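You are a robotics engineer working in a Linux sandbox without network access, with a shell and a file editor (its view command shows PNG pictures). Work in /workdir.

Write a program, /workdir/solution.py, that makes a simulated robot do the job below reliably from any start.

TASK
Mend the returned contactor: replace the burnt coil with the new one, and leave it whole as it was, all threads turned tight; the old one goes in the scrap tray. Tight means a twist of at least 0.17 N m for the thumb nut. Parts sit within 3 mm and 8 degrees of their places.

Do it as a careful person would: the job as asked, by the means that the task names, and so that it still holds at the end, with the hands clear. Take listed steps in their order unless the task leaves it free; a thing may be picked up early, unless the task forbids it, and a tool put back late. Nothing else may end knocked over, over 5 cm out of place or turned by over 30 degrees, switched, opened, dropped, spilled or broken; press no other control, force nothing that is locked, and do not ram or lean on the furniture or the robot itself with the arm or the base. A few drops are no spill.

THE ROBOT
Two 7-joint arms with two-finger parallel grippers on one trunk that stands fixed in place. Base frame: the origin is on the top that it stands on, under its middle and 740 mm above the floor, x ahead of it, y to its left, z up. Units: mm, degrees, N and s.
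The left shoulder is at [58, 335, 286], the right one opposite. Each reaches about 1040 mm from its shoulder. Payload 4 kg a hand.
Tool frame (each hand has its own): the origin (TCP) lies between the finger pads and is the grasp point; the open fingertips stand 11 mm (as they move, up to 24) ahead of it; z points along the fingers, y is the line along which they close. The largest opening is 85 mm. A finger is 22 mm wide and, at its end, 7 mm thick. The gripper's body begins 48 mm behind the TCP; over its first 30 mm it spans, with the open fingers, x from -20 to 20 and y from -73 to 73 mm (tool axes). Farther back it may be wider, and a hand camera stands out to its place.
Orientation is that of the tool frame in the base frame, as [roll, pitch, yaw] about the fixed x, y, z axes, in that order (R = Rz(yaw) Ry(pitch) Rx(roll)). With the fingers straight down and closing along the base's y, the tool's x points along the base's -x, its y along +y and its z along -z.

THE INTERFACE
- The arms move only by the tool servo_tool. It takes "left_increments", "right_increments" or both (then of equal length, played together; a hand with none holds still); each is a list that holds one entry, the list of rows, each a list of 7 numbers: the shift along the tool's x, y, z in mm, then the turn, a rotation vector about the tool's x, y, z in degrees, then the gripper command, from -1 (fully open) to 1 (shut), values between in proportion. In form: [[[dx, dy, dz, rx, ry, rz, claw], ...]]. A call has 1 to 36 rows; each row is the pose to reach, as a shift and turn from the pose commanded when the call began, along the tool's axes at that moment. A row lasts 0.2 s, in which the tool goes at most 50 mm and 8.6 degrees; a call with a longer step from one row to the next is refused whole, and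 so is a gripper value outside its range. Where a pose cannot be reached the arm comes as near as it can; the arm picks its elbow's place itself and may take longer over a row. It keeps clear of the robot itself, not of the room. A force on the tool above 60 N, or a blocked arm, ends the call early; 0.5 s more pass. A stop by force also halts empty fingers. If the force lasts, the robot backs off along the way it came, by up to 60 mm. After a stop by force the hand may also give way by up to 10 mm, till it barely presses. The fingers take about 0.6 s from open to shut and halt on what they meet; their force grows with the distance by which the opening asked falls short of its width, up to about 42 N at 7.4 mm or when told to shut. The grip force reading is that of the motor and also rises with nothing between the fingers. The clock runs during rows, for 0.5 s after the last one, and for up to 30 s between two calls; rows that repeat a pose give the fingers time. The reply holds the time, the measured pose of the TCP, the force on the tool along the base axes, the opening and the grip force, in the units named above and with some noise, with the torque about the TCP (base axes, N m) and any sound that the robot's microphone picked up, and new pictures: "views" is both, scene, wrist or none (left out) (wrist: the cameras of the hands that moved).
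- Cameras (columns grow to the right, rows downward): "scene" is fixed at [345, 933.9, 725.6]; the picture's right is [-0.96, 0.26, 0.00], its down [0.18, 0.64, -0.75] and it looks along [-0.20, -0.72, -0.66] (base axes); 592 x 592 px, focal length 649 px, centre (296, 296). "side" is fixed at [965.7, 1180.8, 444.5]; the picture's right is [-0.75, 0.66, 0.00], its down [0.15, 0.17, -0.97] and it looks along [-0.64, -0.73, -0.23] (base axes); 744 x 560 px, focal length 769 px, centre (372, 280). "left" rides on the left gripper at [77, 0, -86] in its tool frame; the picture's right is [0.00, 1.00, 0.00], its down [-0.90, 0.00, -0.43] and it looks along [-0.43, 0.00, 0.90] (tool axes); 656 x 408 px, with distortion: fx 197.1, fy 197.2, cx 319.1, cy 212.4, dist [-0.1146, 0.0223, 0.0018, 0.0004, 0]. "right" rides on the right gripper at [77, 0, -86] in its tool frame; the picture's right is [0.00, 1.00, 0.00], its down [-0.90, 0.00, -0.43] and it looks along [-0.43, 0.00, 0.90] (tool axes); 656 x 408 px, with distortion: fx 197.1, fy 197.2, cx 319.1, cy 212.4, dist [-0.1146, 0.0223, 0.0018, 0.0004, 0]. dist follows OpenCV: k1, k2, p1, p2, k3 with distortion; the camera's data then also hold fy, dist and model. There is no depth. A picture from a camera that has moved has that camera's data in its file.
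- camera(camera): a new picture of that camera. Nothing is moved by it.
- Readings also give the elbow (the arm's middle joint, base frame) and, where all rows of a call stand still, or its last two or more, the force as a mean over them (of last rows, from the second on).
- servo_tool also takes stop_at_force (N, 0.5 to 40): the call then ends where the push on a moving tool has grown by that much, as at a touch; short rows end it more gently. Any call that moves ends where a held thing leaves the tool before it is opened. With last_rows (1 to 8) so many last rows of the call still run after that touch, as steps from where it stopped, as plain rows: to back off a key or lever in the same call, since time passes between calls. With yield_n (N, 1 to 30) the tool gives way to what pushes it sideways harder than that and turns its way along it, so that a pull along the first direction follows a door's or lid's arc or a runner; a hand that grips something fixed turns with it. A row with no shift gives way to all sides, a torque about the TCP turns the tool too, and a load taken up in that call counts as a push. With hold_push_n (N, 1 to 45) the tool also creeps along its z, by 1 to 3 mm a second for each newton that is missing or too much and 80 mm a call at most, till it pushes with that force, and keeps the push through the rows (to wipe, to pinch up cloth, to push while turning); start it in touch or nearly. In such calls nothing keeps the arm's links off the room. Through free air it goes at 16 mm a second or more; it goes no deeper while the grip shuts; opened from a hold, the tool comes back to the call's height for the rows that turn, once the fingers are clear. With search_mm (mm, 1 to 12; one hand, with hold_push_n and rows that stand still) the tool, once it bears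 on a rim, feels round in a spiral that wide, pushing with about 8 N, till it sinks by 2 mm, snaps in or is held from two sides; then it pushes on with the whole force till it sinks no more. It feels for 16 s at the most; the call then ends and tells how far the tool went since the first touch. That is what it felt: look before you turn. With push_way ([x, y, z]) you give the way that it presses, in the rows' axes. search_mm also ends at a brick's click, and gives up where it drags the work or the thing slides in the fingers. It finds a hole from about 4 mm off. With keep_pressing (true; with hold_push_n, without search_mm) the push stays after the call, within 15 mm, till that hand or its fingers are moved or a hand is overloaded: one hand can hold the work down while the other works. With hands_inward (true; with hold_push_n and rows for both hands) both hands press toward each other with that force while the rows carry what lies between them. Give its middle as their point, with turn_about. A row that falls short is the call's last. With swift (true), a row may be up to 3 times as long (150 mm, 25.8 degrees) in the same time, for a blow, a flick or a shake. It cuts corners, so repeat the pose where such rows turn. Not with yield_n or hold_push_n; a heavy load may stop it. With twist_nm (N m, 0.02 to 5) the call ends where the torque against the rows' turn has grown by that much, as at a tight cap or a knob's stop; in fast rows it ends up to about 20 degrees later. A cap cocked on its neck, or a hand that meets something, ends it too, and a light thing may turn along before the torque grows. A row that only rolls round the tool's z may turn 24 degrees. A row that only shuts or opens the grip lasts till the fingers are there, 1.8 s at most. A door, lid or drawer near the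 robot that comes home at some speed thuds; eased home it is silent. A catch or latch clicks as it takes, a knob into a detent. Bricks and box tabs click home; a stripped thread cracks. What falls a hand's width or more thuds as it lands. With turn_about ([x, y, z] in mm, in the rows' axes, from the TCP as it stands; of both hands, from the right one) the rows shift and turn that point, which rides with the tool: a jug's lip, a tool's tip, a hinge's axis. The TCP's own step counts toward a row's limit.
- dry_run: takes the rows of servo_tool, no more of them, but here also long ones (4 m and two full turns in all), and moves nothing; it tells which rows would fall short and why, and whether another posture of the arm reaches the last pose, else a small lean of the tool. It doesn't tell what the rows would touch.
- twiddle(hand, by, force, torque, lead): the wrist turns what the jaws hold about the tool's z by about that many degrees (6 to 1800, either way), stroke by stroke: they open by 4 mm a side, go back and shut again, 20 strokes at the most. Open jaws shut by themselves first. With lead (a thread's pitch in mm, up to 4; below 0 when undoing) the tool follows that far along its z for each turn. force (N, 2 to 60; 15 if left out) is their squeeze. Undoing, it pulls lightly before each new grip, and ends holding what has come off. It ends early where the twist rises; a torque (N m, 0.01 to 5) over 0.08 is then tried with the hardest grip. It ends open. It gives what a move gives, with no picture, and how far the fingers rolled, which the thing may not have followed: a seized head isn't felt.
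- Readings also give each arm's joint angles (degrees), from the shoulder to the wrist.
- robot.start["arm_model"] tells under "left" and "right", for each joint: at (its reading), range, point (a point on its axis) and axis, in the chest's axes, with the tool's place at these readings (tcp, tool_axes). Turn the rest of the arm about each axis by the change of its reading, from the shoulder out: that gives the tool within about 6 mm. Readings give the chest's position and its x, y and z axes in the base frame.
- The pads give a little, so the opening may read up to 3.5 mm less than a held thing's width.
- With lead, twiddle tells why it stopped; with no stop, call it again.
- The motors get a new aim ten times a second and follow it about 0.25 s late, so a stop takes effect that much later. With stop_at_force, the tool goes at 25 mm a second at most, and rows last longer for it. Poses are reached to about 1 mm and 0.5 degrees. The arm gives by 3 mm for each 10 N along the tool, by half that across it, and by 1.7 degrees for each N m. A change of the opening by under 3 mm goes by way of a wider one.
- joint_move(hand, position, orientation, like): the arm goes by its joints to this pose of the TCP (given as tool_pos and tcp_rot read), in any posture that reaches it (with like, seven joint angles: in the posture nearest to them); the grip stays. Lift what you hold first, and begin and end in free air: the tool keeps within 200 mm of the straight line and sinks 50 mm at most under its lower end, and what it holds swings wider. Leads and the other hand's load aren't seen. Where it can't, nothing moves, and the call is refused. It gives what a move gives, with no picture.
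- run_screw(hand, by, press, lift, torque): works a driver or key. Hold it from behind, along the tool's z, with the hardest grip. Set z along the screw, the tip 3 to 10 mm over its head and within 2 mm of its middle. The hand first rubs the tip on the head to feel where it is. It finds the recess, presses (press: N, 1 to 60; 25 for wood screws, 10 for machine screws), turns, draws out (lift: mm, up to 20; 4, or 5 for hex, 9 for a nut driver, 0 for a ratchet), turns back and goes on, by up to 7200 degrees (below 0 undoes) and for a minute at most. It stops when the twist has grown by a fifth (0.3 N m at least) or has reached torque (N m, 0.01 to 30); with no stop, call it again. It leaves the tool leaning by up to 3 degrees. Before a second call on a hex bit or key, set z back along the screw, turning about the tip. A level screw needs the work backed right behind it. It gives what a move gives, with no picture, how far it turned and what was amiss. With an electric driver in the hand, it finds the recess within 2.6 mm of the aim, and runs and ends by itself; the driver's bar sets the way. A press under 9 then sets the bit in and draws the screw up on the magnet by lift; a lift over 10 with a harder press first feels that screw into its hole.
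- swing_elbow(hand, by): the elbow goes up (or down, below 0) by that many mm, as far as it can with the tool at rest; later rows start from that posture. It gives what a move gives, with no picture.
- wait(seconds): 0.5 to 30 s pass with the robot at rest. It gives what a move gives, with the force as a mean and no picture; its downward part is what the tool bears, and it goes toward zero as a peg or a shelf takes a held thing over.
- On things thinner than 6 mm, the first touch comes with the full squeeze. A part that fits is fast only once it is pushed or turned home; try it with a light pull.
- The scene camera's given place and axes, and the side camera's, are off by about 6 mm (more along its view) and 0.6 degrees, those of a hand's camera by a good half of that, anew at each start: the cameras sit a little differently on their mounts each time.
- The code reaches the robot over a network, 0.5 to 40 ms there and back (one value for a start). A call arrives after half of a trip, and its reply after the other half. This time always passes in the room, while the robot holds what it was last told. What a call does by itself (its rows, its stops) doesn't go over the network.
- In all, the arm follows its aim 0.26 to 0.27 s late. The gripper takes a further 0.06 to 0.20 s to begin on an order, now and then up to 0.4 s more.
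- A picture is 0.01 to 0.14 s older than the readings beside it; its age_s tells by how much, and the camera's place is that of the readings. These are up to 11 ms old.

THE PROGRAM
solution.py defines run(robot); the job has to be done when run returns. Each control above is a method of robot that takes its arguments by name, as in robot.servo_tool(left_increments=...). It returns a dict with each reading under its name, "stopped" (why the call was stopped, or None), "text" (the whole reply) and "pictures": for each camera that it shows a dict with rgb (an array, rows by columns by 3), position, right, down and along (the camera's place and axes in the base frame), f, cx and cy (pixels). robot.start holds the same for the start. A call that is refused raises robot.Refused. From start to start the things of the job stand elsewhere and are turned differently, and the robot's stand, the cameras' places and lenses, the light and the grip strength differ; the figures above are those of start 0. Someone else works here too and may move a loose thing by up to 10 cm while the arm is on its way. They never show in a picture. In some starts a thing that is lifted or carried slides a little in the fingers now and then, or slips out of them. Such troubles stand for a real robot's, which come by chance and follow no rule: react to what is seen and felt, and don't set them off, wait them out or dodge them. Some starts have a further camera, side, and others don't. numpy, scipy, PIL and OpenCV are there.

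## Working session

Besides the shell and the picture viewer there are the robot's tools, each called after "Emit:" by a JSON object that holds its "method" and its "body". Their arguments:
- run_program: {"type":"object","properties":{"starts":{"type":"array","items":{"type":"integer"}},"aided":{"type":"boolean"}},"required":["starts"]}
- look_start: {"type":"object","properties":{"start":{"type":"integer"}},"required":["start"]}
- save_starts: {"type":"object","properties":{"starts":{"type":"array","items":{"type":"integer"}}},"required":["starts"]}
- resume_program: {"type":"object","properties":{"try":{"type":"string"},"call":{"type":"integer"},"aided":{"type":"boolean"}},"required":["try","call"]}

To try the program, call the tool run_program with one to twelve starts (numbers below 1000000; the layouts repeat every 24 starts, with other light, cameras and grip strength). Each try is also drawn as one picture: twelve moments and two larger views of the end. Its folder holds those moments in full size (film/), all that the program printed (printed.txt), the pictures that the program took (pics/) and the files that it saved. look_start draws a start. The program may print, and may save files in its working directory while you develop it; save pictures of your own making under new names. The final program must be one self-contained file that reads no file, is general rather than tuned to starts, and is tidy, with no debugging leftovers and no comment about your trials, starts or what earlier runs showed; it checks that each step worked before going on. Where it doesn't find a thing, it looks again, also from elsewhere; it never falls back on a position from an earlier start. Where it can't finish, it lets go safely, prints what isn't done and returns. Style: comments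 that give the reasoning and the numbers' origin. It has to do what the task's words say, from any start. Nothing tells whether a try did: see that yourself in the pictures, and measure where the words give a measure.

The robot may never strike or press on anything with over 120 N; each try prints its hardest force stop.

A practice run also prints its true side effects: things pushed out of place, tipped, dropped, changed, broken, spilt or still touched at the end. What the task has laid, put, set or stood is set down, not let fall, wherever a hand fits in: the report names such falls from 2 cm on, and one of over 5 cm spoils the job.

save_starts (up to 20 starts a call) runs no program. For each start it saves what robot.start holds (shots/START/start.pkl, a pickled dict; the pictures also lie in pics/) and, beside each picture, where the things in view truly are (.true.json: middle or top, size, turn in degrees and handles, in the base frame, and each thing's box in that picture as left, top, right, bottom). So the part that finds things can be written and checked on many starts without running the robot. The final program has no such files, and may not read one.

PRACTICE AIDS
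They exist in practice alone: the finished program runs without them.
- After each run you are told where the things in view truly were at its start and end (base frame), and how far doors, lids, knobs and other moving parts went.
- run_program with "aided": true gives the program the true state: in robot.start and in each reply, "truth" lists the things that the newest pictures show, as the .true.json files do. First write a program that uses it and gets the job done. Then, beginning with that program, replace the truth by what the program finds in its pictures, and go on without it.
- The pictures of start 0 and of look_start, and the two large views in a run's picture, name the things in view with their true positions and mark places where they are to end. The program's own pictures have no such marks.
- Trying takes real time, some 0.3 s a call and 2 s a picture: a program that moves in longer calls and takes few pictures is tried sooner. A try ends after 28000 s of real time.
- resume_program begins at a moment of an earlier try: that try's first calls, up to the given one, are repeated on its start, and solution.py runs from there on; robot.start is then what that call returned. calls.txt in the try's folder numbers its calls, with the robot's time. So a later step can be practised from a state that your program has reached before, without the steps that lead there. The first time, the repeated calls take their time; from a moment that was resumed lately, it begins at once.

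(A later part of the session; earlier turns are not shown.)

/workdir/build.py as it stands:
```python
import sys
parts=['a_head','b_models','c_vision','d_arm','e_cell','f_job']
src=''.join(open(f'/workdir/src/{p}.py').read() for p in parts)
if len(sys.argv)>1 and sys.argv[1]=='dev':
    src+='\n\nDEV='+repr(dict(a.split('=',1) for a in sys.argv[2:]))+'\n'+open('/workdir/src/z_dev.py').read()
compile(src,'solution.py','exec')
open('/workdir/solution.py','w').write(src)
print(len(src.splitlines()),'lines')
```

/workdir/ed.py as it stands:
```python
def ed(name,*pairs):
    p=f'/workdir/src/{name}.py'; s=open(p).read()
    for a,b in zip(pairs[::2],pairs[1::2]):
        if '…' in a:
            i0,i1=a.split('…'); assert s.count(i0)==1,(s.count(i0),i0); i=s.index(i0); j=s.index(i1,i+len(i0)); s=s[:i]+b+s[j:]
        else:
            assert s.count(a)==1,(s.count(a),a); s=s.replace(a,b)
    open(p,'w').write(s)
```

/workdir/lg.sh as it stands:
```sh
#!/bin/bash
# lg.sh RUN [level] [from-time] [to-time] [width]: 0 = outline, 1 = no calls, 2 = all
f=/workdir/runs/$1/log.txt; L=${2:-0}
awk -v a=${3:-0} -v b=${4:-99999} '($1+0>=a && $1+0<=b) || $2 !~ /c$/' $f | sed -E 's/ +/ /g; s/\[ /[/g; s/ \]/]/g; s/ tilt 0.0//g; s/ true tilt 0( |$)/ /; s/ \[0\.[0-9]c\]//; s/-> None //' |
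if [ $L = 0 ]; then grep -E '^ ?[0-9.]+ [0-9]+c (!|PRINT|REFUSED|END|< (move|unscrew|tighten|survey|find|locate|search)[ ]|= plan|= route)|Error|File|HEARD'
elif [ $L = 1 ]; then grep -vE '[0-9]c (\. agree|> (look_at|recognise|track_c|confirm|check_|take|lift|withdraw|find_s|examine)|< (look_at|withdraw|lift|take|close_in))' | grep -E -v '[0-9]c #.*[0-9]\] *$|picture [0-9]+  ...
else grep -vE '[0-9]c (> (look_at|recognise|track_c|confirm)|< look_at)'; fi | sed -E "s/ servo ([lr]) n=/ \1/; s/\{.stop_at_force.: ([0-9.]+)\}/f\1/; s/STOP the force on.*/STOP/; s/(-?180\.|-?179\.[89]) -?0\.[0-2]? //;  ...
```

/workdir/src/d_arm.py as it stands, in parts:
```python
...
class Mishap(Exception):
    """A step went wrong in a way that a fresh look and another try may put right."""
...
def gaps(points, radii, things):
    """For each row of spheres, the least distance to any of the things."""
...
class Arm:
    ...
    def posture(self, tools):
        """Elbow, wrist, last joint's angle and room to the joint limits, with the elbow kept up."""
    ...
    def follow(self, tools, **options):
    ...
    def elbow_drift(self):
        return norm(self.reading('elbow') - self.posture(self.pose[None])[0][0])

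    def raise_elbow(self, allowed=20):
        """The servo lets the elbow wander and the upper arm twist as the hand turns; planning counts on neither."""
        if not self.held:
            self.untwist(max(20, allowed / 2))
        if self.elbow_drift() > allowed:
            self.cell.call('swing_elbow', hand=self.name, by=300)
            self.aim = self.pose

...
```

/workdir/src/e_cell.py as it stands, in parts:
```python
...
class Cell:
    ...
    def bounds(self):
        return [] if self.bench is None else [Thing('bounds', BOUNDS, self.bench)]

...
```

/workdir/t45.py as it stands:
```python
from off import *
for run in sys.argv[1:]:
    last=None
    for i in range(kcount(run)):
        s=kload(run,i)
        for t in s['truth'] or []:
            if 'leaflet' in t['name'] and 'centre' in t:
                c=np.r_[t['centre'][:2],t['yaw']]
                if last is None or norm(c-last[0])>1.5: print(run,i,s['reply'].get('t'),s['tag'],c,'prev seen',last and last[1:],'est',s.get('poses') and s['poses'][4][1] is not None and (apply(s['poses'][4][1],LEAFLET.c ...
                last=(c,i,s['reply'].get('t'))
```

```bash
cd /workdir; python3 - <<'EOF'
from ed import ed
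ed('d_arm', """    def go(self, goal, patience):
""", """    def cruise(self, tools):
        \"\"\"Follows the poses; near a wall only a few at a time, putting the elbow back up in between.\"\"\"
        def safe_rows():
            # The elbow wanders by up to 12 mm a row, though seldom by more than 260 mm in all.
            stray = np.minimum(260, self.elbow_drift() + 12 * np.arange(1, len(tools) + 1))
            elbows = self.posture(np.array(tools))[0]
            return np.argmin(np.r_[gaps(elbows[:, None], 50 + stray[:, None], self.cell.bounds()) > 0, False])

        while tools:
            if safe_rows() < min(5, len(tools)):
                tools = [self.aim, *tools]
                self.raise_elbow(allowed=35)
            count = max(4, safe_rows())
            if self.follow(tools[:count]):
                raise Mishap(f'the {self.name} arm was stopped on its way')
            tools = tools[count:]

    def go(self, goal, patience):
""")
ed('d_arm', """            if self.follow(tools + [goal]):
                raise Mishap(f'the {self.name} arm was stopped on its way')
""", """            self.cruise(tools + [goal])
""")
EOF
grep -n "cruise" src/*.py; sed -n 1,60p mock.py
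```

```text
src/d_arm.py:426:    def cruise(self, tools):
src/d_arm.py:455:            self.cruise(tools + [goal])
"""Kinematic mock with perfect vision: python3 mock.py LAYOUTS [drop chance] [seed]"""
from off import *
import random,traceback,builtins
def print(*a,**k):
    if VERB or not str(a[0]).startswith('Trying'): builtins.print(*a,**k)
    else: TR.append(a[0][14:])
TR=[]
import off; off.print=print
NAMES={'new coil':'new_coil','spare coil kit board':'board','scrap tray':'tray'}
VERB=False
class M:
    Refused=Fake.Refused
    def __init__(s,start): s.start=start; s.calls=0; s.t=0; s.lifts=0; s.worst={}; s.tight=[]; s.othermoves=0; s.edge={}; s.rows=[]
    def camera(s,camera): return {'pictures':s.start['pictures']}
    def wait(s,seconds): return {'stopped':None,'left_ft_torque':[0,0,0],'right_ft_torque':[0,0,0]}
    def dry_run(s,**k): return {'text':''}
    def swing_elbow(s,**k): return {}
    def servo_tool(s,stop_at_force=None,twist_nm=None,hold_push_n=None,**k):
        (key,(rows,)),=k.items(); h=key.split('_')[0]; arm=s.cell.arms[h=='right']; T0=arm.pose; stop=None; s.calls+=1
        assert len(rows)<=36
        prev=np.eye(4); w=float(arm.reading('grip_width')); tools=[]
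        for r in rows:
            D=frame(r[:3],rot(r[3:6])); d=inv(prev)@D; prev=D; a=rotvec(d[:3,:3])
            assert norm(d[:3,3])<=50 and (norm(a)<=8.6 or (norm(a[:2])<.01 and norm(a)<=24.001)),(d[:3,3],a)
            T=T0@D; w=(1-r[6])*42.5; s.t+=.2; tools.append(T)
            if arm.held:
                p=arm.held; P=T@arm.hold; low=apply(P,p.shape.hull)[:,2].min(); w=s.job.grasp.width
                e=s.edge.setdefault(p.name[:5],[999,0,0]); e[0]=min(e[0],round(apply(inv(s.cell.jig.pose),P[:3,3])[1]+235)); e[1]+=norm(d[:2,3]); s.rows.append(low) if not stop_at_force and norm(d[:2,3])>3 else 0; e[2]=max(e[2],round(low))
                inside=norm((inv(s.cell.housing.pose)@P)[:2,3]-p.seat[:2,3])<3
                floor=p.seat[2,3]+THREAD*(p.shape is NUT) if inside else 4*(TRAY.distance(apply(inv(s.cell.tray.pose),P[:3,3]*(1,1,0)))<2)
                if not inside:
                    pts,rad=arm.spheres(T[None],w); low=min(low,(pts[0,:,2]-rad).min())
                if stop_at_force and low<floor-.2 and r[2]>0: stop='touch'; break
                if s.slip and low>floor+20 and random.random()<.3: s.slip=False; s.lost=p; p.pose=P; w=(1-r[6])*42.5; stop='left the tool'; break
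            elif s.job.closing: w=s.job.closing
        if twist_nm==.12: stop='twist'; T=T0
        room=arm.posture(np.array(tools))[3].min()
        if room<-6: print('   ROOM',round(room),T[:3,3])
        g=gaps(*arm.spheres(np.array(tools),w),arm.other.links()+[arm.other.column]); s.tight.append((g.min().round(1),np.array(tools)[g.argmin()][:3,3].round().tolist(),bearing(np.array(tools)[g.argmin()][:3,0]).round(),arm.other.polar(arm.other.aim)[:2].round().tolist(),arm.held and arm.held.name))
        if arm is not s.cell.worker: s.othermoves+=1
        s.t+=.5
        return {'stopped':stop,h+'_tool_pos':T[:3,3],h+'_tcp_rot':Rotation.from_matrix(T[:3,:3]).as_euler('xyz',degrees=True),h+'_grip_width':w}
def jp(s):
    e,w,_,_=s.posture(s.pose[None]); return [s.shoulder,s.shoulder+np.sign(s.shoulder[1])*5*unit(np.cross(Z,w[0]-s.shoulder)),0,e[0],0,w[0],0]
_jp=Arm.joint_points
Arm.joint_points=lambda s: jp(s) if hasattr(s,'shoulder') else _jp(s)
Arm.elbow_drift=lambda s:0
Arm.look=lambda s:None
Cell.confirm=lambda s,i,v,e=0:0
Cell.track_contactor=lambda s,v:None
Job.check_hold=lambda s,a,v:True
Arm.untwist=lambda s,*a:None
Cell.bare=lambda s,p:(lambda l:(l[...,1]>-235)&(np.abs(l[...,0])<800))(apply(inv(s.jig.pose),p))
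Job.check_seat=lambda s,*a:None
Job.draw_up=lambda s,*a:FIRM
_take=Job.take
def take(s,part,g):
    s.closing=g.width; _take(s,part,g); s.closing=0; r=s.cell.robot; r.lifts+=1; r.slip=random.random()<r.chance
    if VERB: print('   take',part.name,g.arm.name,part.centre,'up',part.pose[2,:3],'lean',angle_between((part.pose@g.pose)[:3,2],-Z).round())
Job.take=take
```

```bash
cd /workdir; (OMP_NUM_THREADS=1 timeout 200 python3 mock.py 0,1,4,6,11,12 0.25 3 2>&1 | cut -c1-200 | tail -12); cat src/x_drop.py; python3 build.py dev
```

```text
0 right ok lifts 21 drops 6 nudges 0 t 1072 cpu 51 tight 3.4 other 99 strokes [120.0, 216.0] {} edge [180, 94, 195, 143, 182] len 4995 rows 379 mean h 64 >160: 0 [148, 137, 137, 130, 132]
1 left ok lifts 19 drops 7 nudges 0 t 792 cpu 11 tight 13.3 other 5 strokes [216.0, 216.0] {} edge [186, 235, 235, 235, 81] len 3346 rows 244 mean h 81 >160: 0 [140, 139, 137, 130, 137]
4 right ok lifts 15 drops 5 nudges 1 t 796 cpu 13 tight -3.0 other 48 strokes [216.0, 168.0] {'rose': 1, 'there is no way to move the thumb nut.': 1} edge [185, 235, 235, 195, 235] len 3288 rows 215 m
6 left ok lifts 13 drops 2 nudges 0 t 632 cpu 6 tight 40.8 other 4 strokes [216.0, 216.0] {} edge [185, 235, 215, 212, 164] len 3115 rows 204 mean h 98 >160: 0 [142, 137, 137, 130, 137]
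11 left ok lifts 18 drops 4 nudges 0 t 750 cpu 10 tight 83.9 other 3 strokes [216.0, 216.0] {} edge [185, 127, 235, 235, 235] len 3793 rows 266 mean h 76 >160: 0 [137, 137, 137, 130, 137]
12 left ok lifts 11 drops 1 nudges 0 t 571 cpu 5 tight 74.0 other 2 strokes [216.0, 216.0] {} edge [137, 235, 235, 228, 112] len 2983 rows 206 mean h 93 >160: 0 [142, 137, 137, 130, 132]
_send = Arm.send
_D = dict(left=int(DEV.get('drops', 3)), rng=None)
def _dsend(self, rows, **options):
    if _D['rng'] is None:
        _D['rng'] = np.random.default_rng(int(abs(np.asarray(self.cell.robot.start['pictures']['scene']['rgb'], float).sum())) + int(DEV.get('seed', 0)))
    rng = _D['rng']
    only = DEV.get('only')
    if (self.held and not options and _D['left'] and norm(np.array(rows[-1][:3], float)) > 15 and (not only or self.held.name.split()[-1] in only.split(','))
            and rng.random() < float(DEV.get('p', 0.08))):
        _D['left'] -= 1
        k = int(rng.integers(1, min(len(rows), 28) + 1))
        rows = [list(r) for r in rows[:k + 1]]
        shut = rows[-1][6]
        rows[-1][6] = min(85, shut + SQUEEZE + 12)
        rows += [rows[-1]] * 3 + [rows[-1][:6] + [shut]] * 3
        _log('PRINT FORCED DROP', self.held.name, 'from', (self.aim @ frame(rows[-1][:3]))[:3, 3])
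    return _send(self, rows, **options)
Arm.send = _dsend
2630 lines
```

```bash
cd /workdir; ls runs | tail -5; wc -l solution.py; grep -n "def cruise" solution.py; cp -r src src_bak15
```

```text
046_start1209
046_start1210
046_start1211
047_start1204
048_start1206
2630 solution.py
1022:    def cruise(self, tools):
```

Emit:
{"method": "run_program", "body": {"starts": [1206,1210,1211,1202], "aided": true}}

```text
start 1206: the program ran to its end; ended at 829 s after 366 calls; force stops 0; side effects: none; picture: runs/049_start1206/film.png
truly, at the start (base frame, mm): new coil middle [525.0, 639.0, 25.0], turned 106.0 degrees; contact head middle [364.0, 378.0, 79.0], turned -135.0 degrees; thumb nut middle [388.0, 402.0, 110.0], turned -135.0 degrees; thumb nut middle [340.0, 354.0, 110.0], turned -135.0 degrees; burnt coil middle [363.0, 379.0, 42.0], turned -135.0 degrees; scrap tray top [104.0, 146.0, 4.0], turned -148.0 degrees; magnet housing middle [364.0, 378.0, 62.0], turned -135.0 degrees; repair jig middle [364.0, 378.0, 9.0], turned -135.0 degrees; coil change leaflet middle [612.0, 288.0, 133.0], turned -136.0 degrees; yellow box middle [138.0, -74.0, 8.0], turned -134.0 degrees; spare coil kit board middle [549.0, 608.0, 4.0], turned -168.0 degrees; scrap tray middle [104.0, 146.0, 15.0], turned -148.0 degrees
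truly, at the end (base frame, mm): new coil middle [363.0, 380.0, 42.0], turned -136.0 degrees; contact head middle [364.0, 378.0, 79.0], turned -136.0 degrees; thumb nut middle [388.0, 402.0, 110.0], turned 80.0 degrees; thumb nut middle [340.0, 355.0, 110.0], turned 82.0 degrees; burnt coil middle [104.0, 143.0, 21.0], turned 106.0 degrees; scrap tray top [104.0, 146.0, 4.0], turned -148.0 degrees; magnet housing middle [364.0, 379.0, 62.0], turned -136.0 degrees; repair jig middle [364.0, 378.0, 9.0], turned -135.0 degrees; coil change leaflet middle [612.0, 288.0, 133.0], turned -136.0 degrees; spare coil kit board middle [549.0, 608.0, 4.0], turned -168.0 degrees; scrap tray middle [104.0, 146.0, 15.0], turned -148.0 degrees
The contactor is mended.

start 1210: the program ran to its end; ended at 916 s after 405 calls; force stops 0; side effects: none; picture: runs/049_start1210/film.png
truly, at the start (base frame, mm): new coil middle [197.0, 318.0, 17.0], turned 80.0 degrees; contact head middle [140.0, 175.0, 79.0], turned -90.0 degrees; thumb nut middle [140.0, 209.0, 110.0], turned -90.0 degrees; thumb nut middle [140.0, 141.0, 110.0], turned -90.0 degrees; burnt coil middle [138.0, 175.0, 42.0], turned -90.0 degrees; scrap tray top [58.0, -149.0, 4.0], turned -92.0 degrees; coil change leaflet middle [442.0, 132.0, 133.0], turned -85.0 degrees; magnet housing middle [140.0, 175.0, 62.0], turned -90.0 degrees; repair jig middle [140.0, 175.0, 9.0], turned -90.0 degrees; yellow box middle [300.0, -305.0, 8.0], turned -89.0 degrees
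truly, at the end (base frame, mm): new coil middle [138.0, 175.0, 42.0], turned -91.0 degrees; contact head middle [140.0, 175.0, 79.0], turned -91.0 degrees; thumb nut middle [140.0, 209.0, 110.0], turned 121.0 degrees; thumb nut middle [140.0, 141.0, 110.0], turned 125.0 degrees; burnt coil middle [60.0, -131.0, 21.0], turned -120.0 degrees; scrap tray top [58.0, -149.0, 4.0], turned -92.0 degrees; magnet housing middle [140.0, 175.0, 62.0], turned -91.0 degrees; repair jig middle [140.0, 175.0, 9.0], turned -90.0 degrees; coil change leaflet middle [442.0, 132.0, 133.0], turned -85.0 degrees; spare coil kit board middle [108.0, 465.0, 4.0], turned -74.0 degrees; scrap tray middle [58.0, -149.0, 15.0], turned -92.0 degrees
The contactor is mended.

start 1211: the program ran to its end; ended at 1015 s after 466 calls; force stops 0; side effects: none; picture: runs/049_start1211/film.png
truly, at the start (base frame, mm): new coil middle [453.0, 435.0, 17.0], turned -6.0 degrees; contact head middle [294.0, 378.0, 79.0], turned -135.0 degrees; thumb nut middle [318.0, 402.0, 110.0], turned -135.0 degrees; thumb nut middle [269.0, 354.0, 110.0], turned -135.0 degrees; burnt coil middle [292.0, 379.0, 42.0], turned -135.0 degrees; scrap tray top [94.0, 170.0, 4.0], turned -141.0 degrees; magnet housing middle [294.0, 378.0, 62.0], turned -135.0 degrees; coil change leaflet middle [522.0, 176.0, 133.0], turned -122.0 degrees; spare coil kit board middle [434.0, 621.0, 4.0], turned -147.0 degrees; repair jig middle [294.0, 378.0, 9.0], turned -135.0 degrees
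truly, at the end (base frame, mm): new coil middle [293.0, 380.0, 42.0], turned -136.0 degrees; contact head middle [294.0, 378.0, 79.0], turned -136.0 degrees; thumb nut middle [318.0, 402.0, 110.0], turned 168.0 degrees; thumb nut middle [269.0, 355.0, 110.0], turned -127.0 degrees; burnt coil middle [92.0, 143.0, 21.0], turned 106.0 degrees; scrap tray top [94.0, 170.0, 4.0], turned -141.0 degrees; magnet housing middle [294.0, 378.0, 62.0], turned -136.0 degrees; repair jig middle [294.0, 378.0, 9.0], turned -135.0 degrees; coil change leaflet middle [527.0, 174.0, 133.0], turned -121.0 degrees; spare coil kit board middle [434.0, 621.0, 4.0], turned -147.0 degrees; yellow box middle [67.0, -74.0, 8.0], turned -134.0 degrees; scrap tray middle [94.0, 170.0, 15.0], turned -141.0 degrees
Trying again: the thumb nut slipped out of the fingers.
The contactor is mended.

start 1202: the program ran to its end; ended at 1127 s after 486 calls; force stops 0; side effects: none; picture: runs/049_start1202/film.png
truly, at the start (base frame, mm): new coil middle [153.0, -420.0, 21.0], turned 103.0 degrees; contact head middle [60.0, -175.0, 79.0], turned 90.0 degrees; thumb nut middle [60.0, -209.0, 110.0], turned 90.0 degrees; thumb nut middle [60.0, -141.0, 110.0], turned 90.0 degrees; burnt coil middle [61.0, -175.0, 42.0], turned 90.0 degrees; scrap tray top [51.0, 156.0, 4.0], turned 65.0 degrees
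truly, at the end (base frame, mm): new coil middle [62.0, -174.0, 42.0], turned 89.0 degrees; contact head middle [60.0, -175.0, 79.0], turned 89.0 degrees; thumb nut middle [59.0, -209.0, 110.0], turned -175.0 degrees; thumb nut middle [60.0, -141.0, 110.0], turned -60.0 degrees; burnt coil middle [51.0, 152.0, 21.0], turned 120.0 degrees; scrap tray top [51.0, 156.0, 4.0], turned 65.0 degrees; magnet housing middle [60.0, -175.0, 62.0], turned 89.0 degrees; repair jig middle [60.0, -175.0, 9.0], turned 90.0 degrees; coil change leaflet middle [-226.0, -208.0, 133.0], turned 105.0 degrees; spare coil kit board middle [137.0, -503.0, 4.0], turned 108.0 degrees; scrap tray middle [51.0, 156.0, 15.0], turned 65.0 degrees
Trying again: the new coil is not where it was.
Trying again: the armature does not go in.
The contactor is mended.
```

```bash
cd /workdir; python3 t45.py 049_start1211; ./lg.sh 049_start1211 0 | cut -c1-200 | head -90
```

```text
049_start1211 0 0.0  [ 522.  176. -122.] prev seen None est None
049_start1211 91 715.3 move:thumb nut/lift: [ 527.  174. -121.] prev seen (90, 711.3) est (array([501.6, 186.5, 130.4]), -123)
 68.9 23c < survey housing: c=[293.5 378.1 62.] yaw -135.1 | err [-0.5 0.1 -0.] dyaw -0.1 [22.3c]
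 87.3 25c < find new coil: c=[453.5 435.5 15.5] yaw -6.9 | err [0.5 0.5 -0.5] dyaw -0.9 [1.7c]
 196.9 26c < unscrew thumb nut: c=[269. 353.8 138.5] yaw -135.0 tilt 0.2 | err [0. -0.2 -0.5] dyaw 75.0
 196.9 26c = plan(thumb nut, aside, Grasp(left at [-0.2 -0.3 27.9] y=[0.6 -0.8 -0.] z=[0. 0. -1.] w=24.7 o=39)) -> Step(Grasp(left at [-0.2 -0.3 27.9] y=[0.6 -0.8 -0.] z=[0. 0. -1.] w=24.7 o
 210.2 26c < move thumb nut: c=[377.4 264.6 8.6] yaw -165.5 | err [0.4 -0.4 -0.4] dyaw 75.5
 312.5 27c < unscrew thumb nut: c=[316.5 402. 138.3] yaw -134.7 tilt 0.2 | err [-0.5 -0. -0.7] dyaw 25.3
 312.5 27c = plan(thumb nut, aside, Grasp(left at [-0.3 -0.3 28.2] y=[0.7 -0.7 0.] z=[0. 0. -1.] w=24.7 o=39)) -> Step(Grasp(left at [-0.3 -0.3 28.2] y=[0.7 -0.7 0.] z=[0. 0. -1.] w=24.7 o=3
 326.5 27c < move thumb nut: c=[292.8 180. 8.6] yaw 164.9 | err [-0.2 -0. -0.4] dyaw 24.9
 326.5 27c = plan(head, aside, None) -> Step(Grasp(left at [0. 0. 36.] y=[0. -1. 0.] z=[0. 0. -1.] w=56.2 o=78) -> [646.1 532.8 0.] yaw -135.0 last=True) head: c=[293.9 378.4 79.1] yaw -134.
 357.1 28c < move head: c=[645.7 533.1 23.1] yaw -134.9 | err [-0.3 -0.9 0.1] dyaw 0.1 [1.3c]
 357.1 29c = plan(armature, aside, None) -> Step(Grasp(left at [0. 0. 40.] y=[0. -1. 0.] z=[0. 0. -1.] w=45.6 o=68) -> [419.4 335.3 0.] yaw -135.2 last=True) armature: c=[293.2 377.2 70.1] y
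 382.4 29c < move armature: c=[419.3 335.6 21.1] yaw -135.4 | err [0.3 -0.4 0.1] dyaw -0.4 [1.0c]
 393.5 30c < find scrap tray: c=[93.2 169.4 15.] yaw 39.4 | err [-0.8 -0.6 -0.] dyaw -179.6
 393.5 30c = plan(burnt coil, tray, None) -> Step(Grasp(left at [0. -1.5 33.] y=[0. 1. 0.] z=[0. 0. -1.] w=45.0 o=67) -> [89.9 148.1 7.7] yaw 104.8 tilt 12.0 last=True) burnt coil: c=[292. 3
 433.5 31c ! confirm Mishap the burnt coil is not where it was
 452.5 32c < locate burnt coil: c=[92.1 143. 18.4] yaw 105.5 tilt 1.4 | err [0.1 0. -1.6] dyaw -0.5 [1.1c]
 452.5 32c < move burnt coil: c=[92.1 143. 18.4] yaw 105.5 tilt 1.4 | err [0.1 0. -1.6] dyaw -0.5 [2.5c]
 452.5 32c = plan(new coil, seat, None) -> Step(Grasp(left at [0. -1.5 33.] y=[0. -1. 0.] z=[0. 0. -1.] w=45.0 o=67) -> [293.1 378.5 25.] yaw -135.1 last=True) new coil: c=[453.5 435.5 15.5]
 488.0 33c < move new coil: c=[292.2 379.1 40.5] yaw -135.2 | err [0.2 0.1 -0.5] dyaw -0.2 [1.3c]
 488.0 33c = plan(armature, seat, None) -> Step(Grasp(left at [0. 0. 40.] y=[0. 1. 0.] z=[0. 0. -1.] w=45.6 o=68) -> [293.2 378. 49.] yaw -135.2 last=True) armature: c=[419.3 335.6 21.1] yaw
 525.7 35c < move armature: c=[293.7 378.7 70.1] yaw -134.9 | err [-0.3 -0.3 0.1] dyaw 0.1 [1.4c]
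 525.7 35c = plan(head, seat, None) -> Step(Grasp(left at [0. 0. 36.] y=[0. 1. 0.] z=[0. 0. -1.] w=56.2 o=78) -> [293.7 378.7 56.] yaw -134.9 last=True) head: c=[645.7 533.1 23.1] yaw -134.9
 559.7 36c < move head: c=[293.5 378.1 79.1] yaw -135.1 | err [-0.5 0.1 0.1] dyaw -0.1 [1.8c]
 559.7 37c = plan(thumb nut, seat, None) -> Step(Grasp(left at [0. 0. 27.5] y=[1. -0. 0.] z=[0. 0. -1.] w=24.7 o=47) -> [269.4 354.1 102.] yaw -135.1 last=True) thumb nut: c=[377.4 264.6 8.6
 577.6 37c ! insert Mishap the thumb nut slipped out of the fingers
 577.6 37c ! move Mishap the thumb nut slipped out of the fingers
 577.6 37c ! tighten Mishap the thumb nut slipped out of the fingers
 577.6 37c PRINT Trying again: the thumb nut slipped out of the fingers.
 678.8 43c < search thumb nut: c=[402.1 185. 10.8] yaw -174.4 tilt 48.5 | err [0.1 -0. -0.2] dyaw 26.6 true tilt 52 [4.4c]
 678.8 43c < locate thumb nut: c=[402.1 185. 10.8] yaw -174.4 tilt 48.5 | err [0.1 -0. -0.2] dyaw 26.6 true tilt 52 [5.9c]
 678.8 43c = plan(thumb nut, seat, None) -> Step(Grasp(right at [-0.2 -17.4 26.6] y=[-1. 0. 0.] z=[0. 0.5 -0.9] w=24.7 o=33) -> [376.8 264.7 0.1] yaw -74.7 last=False) thumb nut: c=[402.1 18
 727.1 45c = plan(thumb nut, seat, None) -> Step(Grasp(left at [0. 0. 27.5] y=[0. -1. 0.] z=[0. 0. -1.] w=24.7 o=47) -> [269.4 354.1 102.] yaw -45.1 last=True) thumb nut: c=[374.6 264.1 8.6]
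 772.5 46c < move thumb nut: c=[270. 353.2 116.7] yaw -45.0 | err [-0. -0.8 0.7] dyaw 45.0 [3.6c]
 877.7 47c < tighten thumb nut: c=[269.8 354.5 110.5] yaw -45.8 | err [0.8 -0.5 0.5] dyaw 81.2 [10.3c]
 877.7 48c = plan(thumb nut, seat, None) -> Step(Grasp(left at [0. 0. 27.5] y=[1. -0. 0.] z=[0. 0. -1.] w=24.7 o=47) -> [318.6 401.9 102.] yaw -135.8 last=True) thumb nut: c=[292.8 180. 8.6]
 910.1 49c < move thumb nut: c=[318.6 401.9 116.7] yaw -135.7 | err [0.6 -0.1 0.7] dyaw 24.3 [2.1c]
1009.2 50c < tighten thumb nut: c=[317.9 402. 110.5] yaw -135.7 | err [-0.1 -0. 0.5] dyaw 56.3 [2.9c]
1009.2 50c PRINT The contactor is mended.
1015.2 50c END 220 MB
```

```bash
cd /workdir; ./lg.sh 049_start1211 2 575 728 230 | grep -v "picture" | tail -75
```

```text
 662.6 42c . agree thumb nut e=0.00 c=0.00 q=0.00 at [301.2 402. 35.6] yaw -30.2 tilt 74.3
 662.6 42c . agree thumb nut e=0.29 c=-0.73 q=-0.08 at [303.7 370.9 54.] yaw -51.7 tilt 29.3
 662.6 42c . agree thumb nut e=0.00 c=-0.17 q=-0.08 at [314.5 399.5 30.7] yaw 65.6 tilt 74.7
 662.6 42c . agree thumb nut e=0.40 c=-0.24 q=0.28 at [273.2 407.4 12.2] yaw -127.4 tilt 90.0
 662.6 42c < recognise -> [[273.2 407.4 12.2] yaw -127.4 tilt 90.0, -0.30] [1.5c]
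 662.6 42c < examine -> False thumb nut: c=[286.2 366.1 63.2] yaw -165.7 tilt 0.2 | err [-6.8 186.1 54.2] dyaw 54.3 [1.7c]
 662.6 42c > examine(thumb nut, [404.3 169.6 8.6], list11)
 662.6 42c > preshape(85)
 662.6 42c < preshape -> None
 666.7 42c #304 swing l n=0 {'by': 300} -> [293.4 378. 146.8] [179.9 0.3 -120.] F [-0.2 0. -0.1] T -0.02 w 84.9 0.1 q [116 138 39 116] el52 SHORT 
 669.9 42c #305 l13 [137.7 -60.8 62.4 0.1 0.3 0.] -> [276.8 228.1 84.6] [180. -0.3 -119.9] F [0.2 -0.9 0.] T -0.03 w 84.9 0.1 q [136 143 26 58] el90 
 671.0 42c #307 swing l n=0 {'by': 300} -> [276.9 228.5 84.4] [180. -0.3 -119.9] F [-0.2 -1. 0.] T 0.01 w 84.9 0.1 q [143 142 24 66] el69 SHORT 
 674.0 42c #308 l12 [-6.4 -70. 0.8 0.2 -0.3 -59.9] -> [340.6 198.7 83.7] [-60.2] F [-0.5 1.1 0.2] T 0.03 w 84.9 0.2 q [134 131 34 -4] el122 
 675.0 42c #310 swing l n=0 {'by': 300} -> [340.7 198.7 83.8] [-60.2] F [0.4 -0.1 -0.7] T 0.02 w 84.9 0.1 q [138 131 32 0] el101 SHORT 
 678.8 42c #311 l16 [-0.4 -0.3 0.2 0. -0.2 -90.2] -> [340.6 199. 83.4] [30.3] F [-0.1 0. -0.6] T -0.03 w 84.9 0.0 q [133 131 34 -95] el123 
 678.8 43c . agree thumb nut e=0.71 c=0.95 q=1.19 at [403.4 191.4 5.] yaw -13.9 tilt 49.8
 678.8 43c . agree thumb nut e=0.71 c=0.95 q=1.18 at [403.5 191.4 4.9] yaw -28.1 tilt 49.7
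 678.8 43c . agree thumb nut e=0.46 c=0.83 q=0.88 at [404.9 176.5 2.9] yaw -162.4 tilt 37.0
 678.8 43c . agree thumb nut e=0.47 c=0.85 q=0.90 at [409.8 183.2 4.8] yaw -89.8 tilt 46.5
 678.8 43c . agree thumb nut e=0.47 c=0.82 q=0.88 at [402. 182.8 0.7] yaw 15.0 tilt 1.5
 678.8 43c . agree thumb nut e=0.47 c=0.85 q=0.89 at [409.2 182. 3.3] yaw -110.4 tilt 41.7
 678.8 43c . agree thumb nut e=0.69 c=0.94 q=1.16 at [403.1 191.2 5.2] yaw -14.7 tilt 48.5
 678.8 43c < recognise -> [[403.1 191.2 5.2] yaw -14.7 tilt 48.5, 1.19]
 678.8 43c < examine -> True thumb nut: c=[402.1 185. 10.8] yaw -174.4 tilt 48.5 | err [0.1 -0. -0.2] dyaw 26.6 true tilt 52
 678.8 43c < search thumb nut: c=[402.1 185. 10.8] yaw -174.4 tilt 48.5 | err [0.1 -0. -0.2] dyaw 26.6 true tilt 52 [4.4c]
 678.8 43c < locate thumb nut: c=[402.1 185. 10.8] yaw -174.4 tilt 48.5 | err [0.1 -0. -0.2] dyaw 26.6 true tilt 52 [5.9c]
 678.8 43c > move(thumb nut, seat)
 678.8 43c = plan(thumb nut, seat, None) -> Step(Grasp(right at [-0.2 -17.4 26.6] y=[-1. 0. 0.] z=[0. 0.5 -0.9] w=24.7 o=33) -> [376.8 264.7 0.1] yaw -74.7 last=False) thumb nut: c=[402.1 185. 10.8] yaw -174.4 tilt 48.5 | err [0.1
 678.8 43c > close_in(thumb nut, Grasp(right at [-0.2 -17.4 26.6] y=[-1. 0. 0.] z=[0. 0.5 -0.9] w=24.7 o=33))
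 678.8 43c > preshape(32.70)
 681.3 43c #313 r2 [0. 0. 0.] -> [-201.3 -261.1 380.2] [164.9] F [-0.3 -0.7 0.6] T 0.01 w 32.3 0.0 q [-8 98 87 1] el3 
 681.3 43c < preshape -> None
 682.4 44c #314 swing l n=0 {'by': 300} -> [340.7 199.2 83.2] [30.2] F [0.3 0.9 0.6] T -0.03 w 84.9 0.0 q [138 131 32 -90] el103 SHORT 
 687.1 44c #315 l21 [168.4 93.5 -296.8 0. -0. 45.2] -> [533.4 202.7 379.3] [-179.9 0.3 -15.3] F [-0.4 -0.3 0.7] T -0.01 w 84.9 0.0 q [109 63 102 -24] el142 
 694.2 44c #316 joint l n=0 {'position': [533.4, 202.7, 379.3], 'orientation': [-179.9, 0.3, -15.3], 'like': [15.0, 24.8, 0.0, 61.2, 0.0, 94.0, 0.0]} -> [533.5 202.9 378.8] [-179.8 0.6 -15.3] F [-0.9 0.6 -0.7] T -0.03 w 84.9 0.0 q
 699.0 44c #317 r19 [93.5 208.7 88.1 -4.8 3.6 -5.4] -> [-236.8 -35.6 291.7] [175.1 -3.4 170.6] F [-0.4 0.4 0.3] T -0.02 w 32.3 0.2 q [-10 96 66 30] el19 
 700.8 44c #318 r6 [-173.9 -44.4 21.2 -0. -0.8 -8.3] -> [-74.1 -106.2 256.1] [174.6 -1.7 178.6] F [0.6 -0.2 0.4] T 0.0 w 32.3 0.0 q [-3 123 58 56] el4 
 702.8 44c #319 r7 [-126.5 13.4 3.3 -0.4 -1.8 17.1] -> [52. -95.4 250.6] [174.8 -1.6 161.6] F [-0.7 0.1 0.3] T 0.01 w 32.3 0.1 q [11 127 58 65] el22 
 706.5 44c #320 r15 [-207.3 313.3 170.6 -17.3 -0.5 58.5] -> [350.1 150.6 103.3] [163.8 -12.6 104.] F [0.2 -0.3 -0.5] T 0.02 w 32.3 0.0 q [24 103 24 66] el62 
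 707.6 44c #321 r3 [4.7 28.2 23.6 -1.5 0.4 4.4] -> [380.6 166.6 90.2] [163.3 -14.5 99.7] F [0.4 -0.3 -0.4] T 0.02 w 32.3 0.1 q [23 99 23 65] el64 
 707.6 44c . agree thumb nut e=0.55 c=0.94 q=1.02 at [402.7 191. 5.2] yaw -174.2 tilt 48.5
 707.6 44c < confirm -> 0.46 thumb nut: c=[401.7 184.8 10.8] yaw -174.2 tilt 48.5 | err [-0.3 -0.2 -0.2] dyaw 26.8 true tilt 52
 708.4 44c #323 r1 [-0.2 -0.4 -0.2 0. 0. -0.2] -> [379.6 166.1 90.1] [163.3 -14.5 99.7] F [-0.8 0.4 0.1] T 0.0 w 32.3 0.0 q [23 100 23 65] el64 
 711.3 44c #324 r12 [-0. 0.2 59.9] f5 -> [394.6 183.4 35.7] [163.2 -14.6 99.8] F [-0.2 0.9 2.3] T 0.02 w 32.3 0.1 q [20 96 18 69] el63 
 711.3 44c . agree thumb nut e=0.52 c=0.91 q=0.98 at [403.2 190.4 5.2] yaw -171.4 tilt 48.5
 711.3 44c < confirm -> 1.09 thumb nut: c=[402.5 184.1 10.8] yaw -171.4 tilt 48.5 | err [0.5 -0.9 -0.2] dyaw 29.6 true tilt 52
 712.2 44c #326 r2 [-1.3 0.8 0.1 0.7 0.7 -2.6] f5 -> [395.4 181.5 34.6] [162.9 -14.2 102.7] F [0.6 0. 0.1] T 0.0 w 32.3 0.0 q [17 97 18 72] el51 
 712.2 44c < close_in thumb nut: c=[402.5 184.1 10.8] yaw -171.4 tilt 48.5 | err [0.5 -0.9 -0.2] dyaw 29.6 true tilt 52
 712.2 44c > take(thumb nut, Grasp(right at [-0.2 -17.4 26.6] y=[-1. 0. 0.] z=[0. 0.5 -0.9] w=24.7 o=33))
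 713.6 44c #327 r2 [0. 0. 0.] -> [395.4 181.5 34.8] [162.9 -14.2 102.7] F [-0.5 0.4 -0.4] T 0.02 w 24.9 42.9 q [18 97 18 72] el51 
 713.6 44c < take thumb nut: c=[402.5 184.1 10.8] yaw -171.4 tilt 48.5 | err [0.5 -0.9 -0.2] dyaw 29.6 true tilt 52
 713.6 44c > lift(right)
 715.3 44c #328 r6 [13.6 15.5 -51.] -> [395.8 182. 91.] [162.9 -14.3 102.7] F [0.1 -0.3 -0.1] T -0.03 w 24.9 42.7 q [22 95 25 68] el65 
 715.3 44c > check_hold(right, view91)
 715.3 44c . agree thumb nut e=0.56 c=0.81 q=0.97 at [403.4 190.9 61.2] yaw -171.3 tilt 48.6
 715.3 44c . agree thumb nut e=0.56 c=0.82 q=0.97 at [403.4 190.8 60.9] yaw -171.3 tilt 48.6
 715.3 44c < check_hold -> True thumb nut: c=[402.7 184.5 66.5] yaw -171.3 tilt 48.6 | err [0.7 -1.5 -0.5] dyaw 29.7 true tilt 52 hold [-0.7 -0.1 32.3] [-0.1 0. 0.]
 715.3 44c < lift -> None
 715.3 44c > set_down(thumb nut, Step(Grasp(right at [-0.2 -17.4 26.6] y=[-1. 0. 0.] z=[0. 0.5 -0.9] w=24.7 o=33) -> [376.8 264.7 0.1] yaw -74.7 last=False), False)
 719.1 44c #330 r16 [79.8 -25.4 22.2 -1.5 -21.1 -97.] -> [359.7 260.5 81.7] [-179.9 31.2 -165.5] F [-0.3 0.5 -0.8] T 0.0 w 24.9 42.7 q [25 79 35 109] el73 
 719.1 44c > check_hold(right, view92)
 719.1 44c . agree thumb nut e=0.60 c=0.75 q=0.98 at [376.5 264.8 54.3] yaw -75.0 tilt 0.4
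 719.1 44c . agree thumb nut e=0.60 c=0.75 q=0.98 at [376.5 264.8 54.3] yaw -75.0 tilt 0.4
 719.1 44c < check_hold -> True thumb nut: c=[376.6 264.8 62.8] yaw -75.0 tilt 0.4 | err [1.6 -0.2 0.8] dyaw 45.0 true tilt 3 hold [-0.6 -0. 32.4] [-0.3 0. 0.]
 719.9 44c #332 r1 [0.1 -0.1 -0. 0. -0.2 -0.] -> [359.7 260.3 81.9] [179.9 31.6 -165.6] F [-0.3 0.8 0.1] T -0.03 w 24.9 42.1 q [25 80 35 109] el74 
 722.4 44c #333 r10 [26.1 -0. 42.4 -0. -0. -0.1] f4 -> [360. 260.1 31.4] [179.9 31.6 -165.2] F [-0.1 -0.3 -0.5] T -0.01 w 24.9 42.5 q [26 81 29 107] el83 
 724.5 44c #334 r35 [18.3 0.1 29.5 0.1 -0. 0.] f3 -> [360.3 260.9 28.] [179.9 31.7 -165.2] F [0.6 0.3 0.4] T -0.02 w 24.9 43.3 q [26 81 29 107] el81 STOP stopped in row 8 (right hand): the force on the to 
 725.6 44c #335 r2 [0. 0. 0.] -> [359.2 260.2 27.9] [179.9 31.7 -165.2] F [-1.1 -0.1 -0.1] T -0.01 w 32.5 0.0 q [26 81 29 107] el82 
 727.1 44c #336 r5 [0. -0. -60.] -> [328.8 252.3 79.2] [179.8 31.7 -165.2] F [0.5 0.1 -0.4] T -0.01 w 32.5 0.1 q [26 84 33 106] el80 
 727.1 44c . agree thumb nut e=0.62 c=0.91 q=1.08 at [374.6 264.1 0.1] yaw -74.6
 727.1 44c < confirm -> 2.97 thumb nut: c=[374.6 264.1 8.6] yaw -74.6 | err [-0.4 -0.9 -0.4] dyaw 45.4
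 727.1 44c < set_down thumb nut: c=[374.6 264.1 8.6] yaw -74.6 | err [-0.4 -0.9 -0.4] dyaw 45.4
 727.1 45c = plan(thumb nut, seat, None) -> Step(Grasp(left at [0. 0. 27.5] y=[0. -1. 0.] z=[0. 0. -1.] w=24.7 o=47) -> [269.4 354.1 102.] yaw -45.1 last=True) thumb nut: c=[374.6 264.1 8.6] yaw -74.6 | err [-0.4 -0.9 -0.4] dyaw 4
 727.1 45c > close_in(thumb nut, Grasp(left at [0. 0. 27.5] y=[0. -1. 0.] z=[0. 0. -1.] w=24.7 o=47))
 727.1 45c > preshape(46.70)
```

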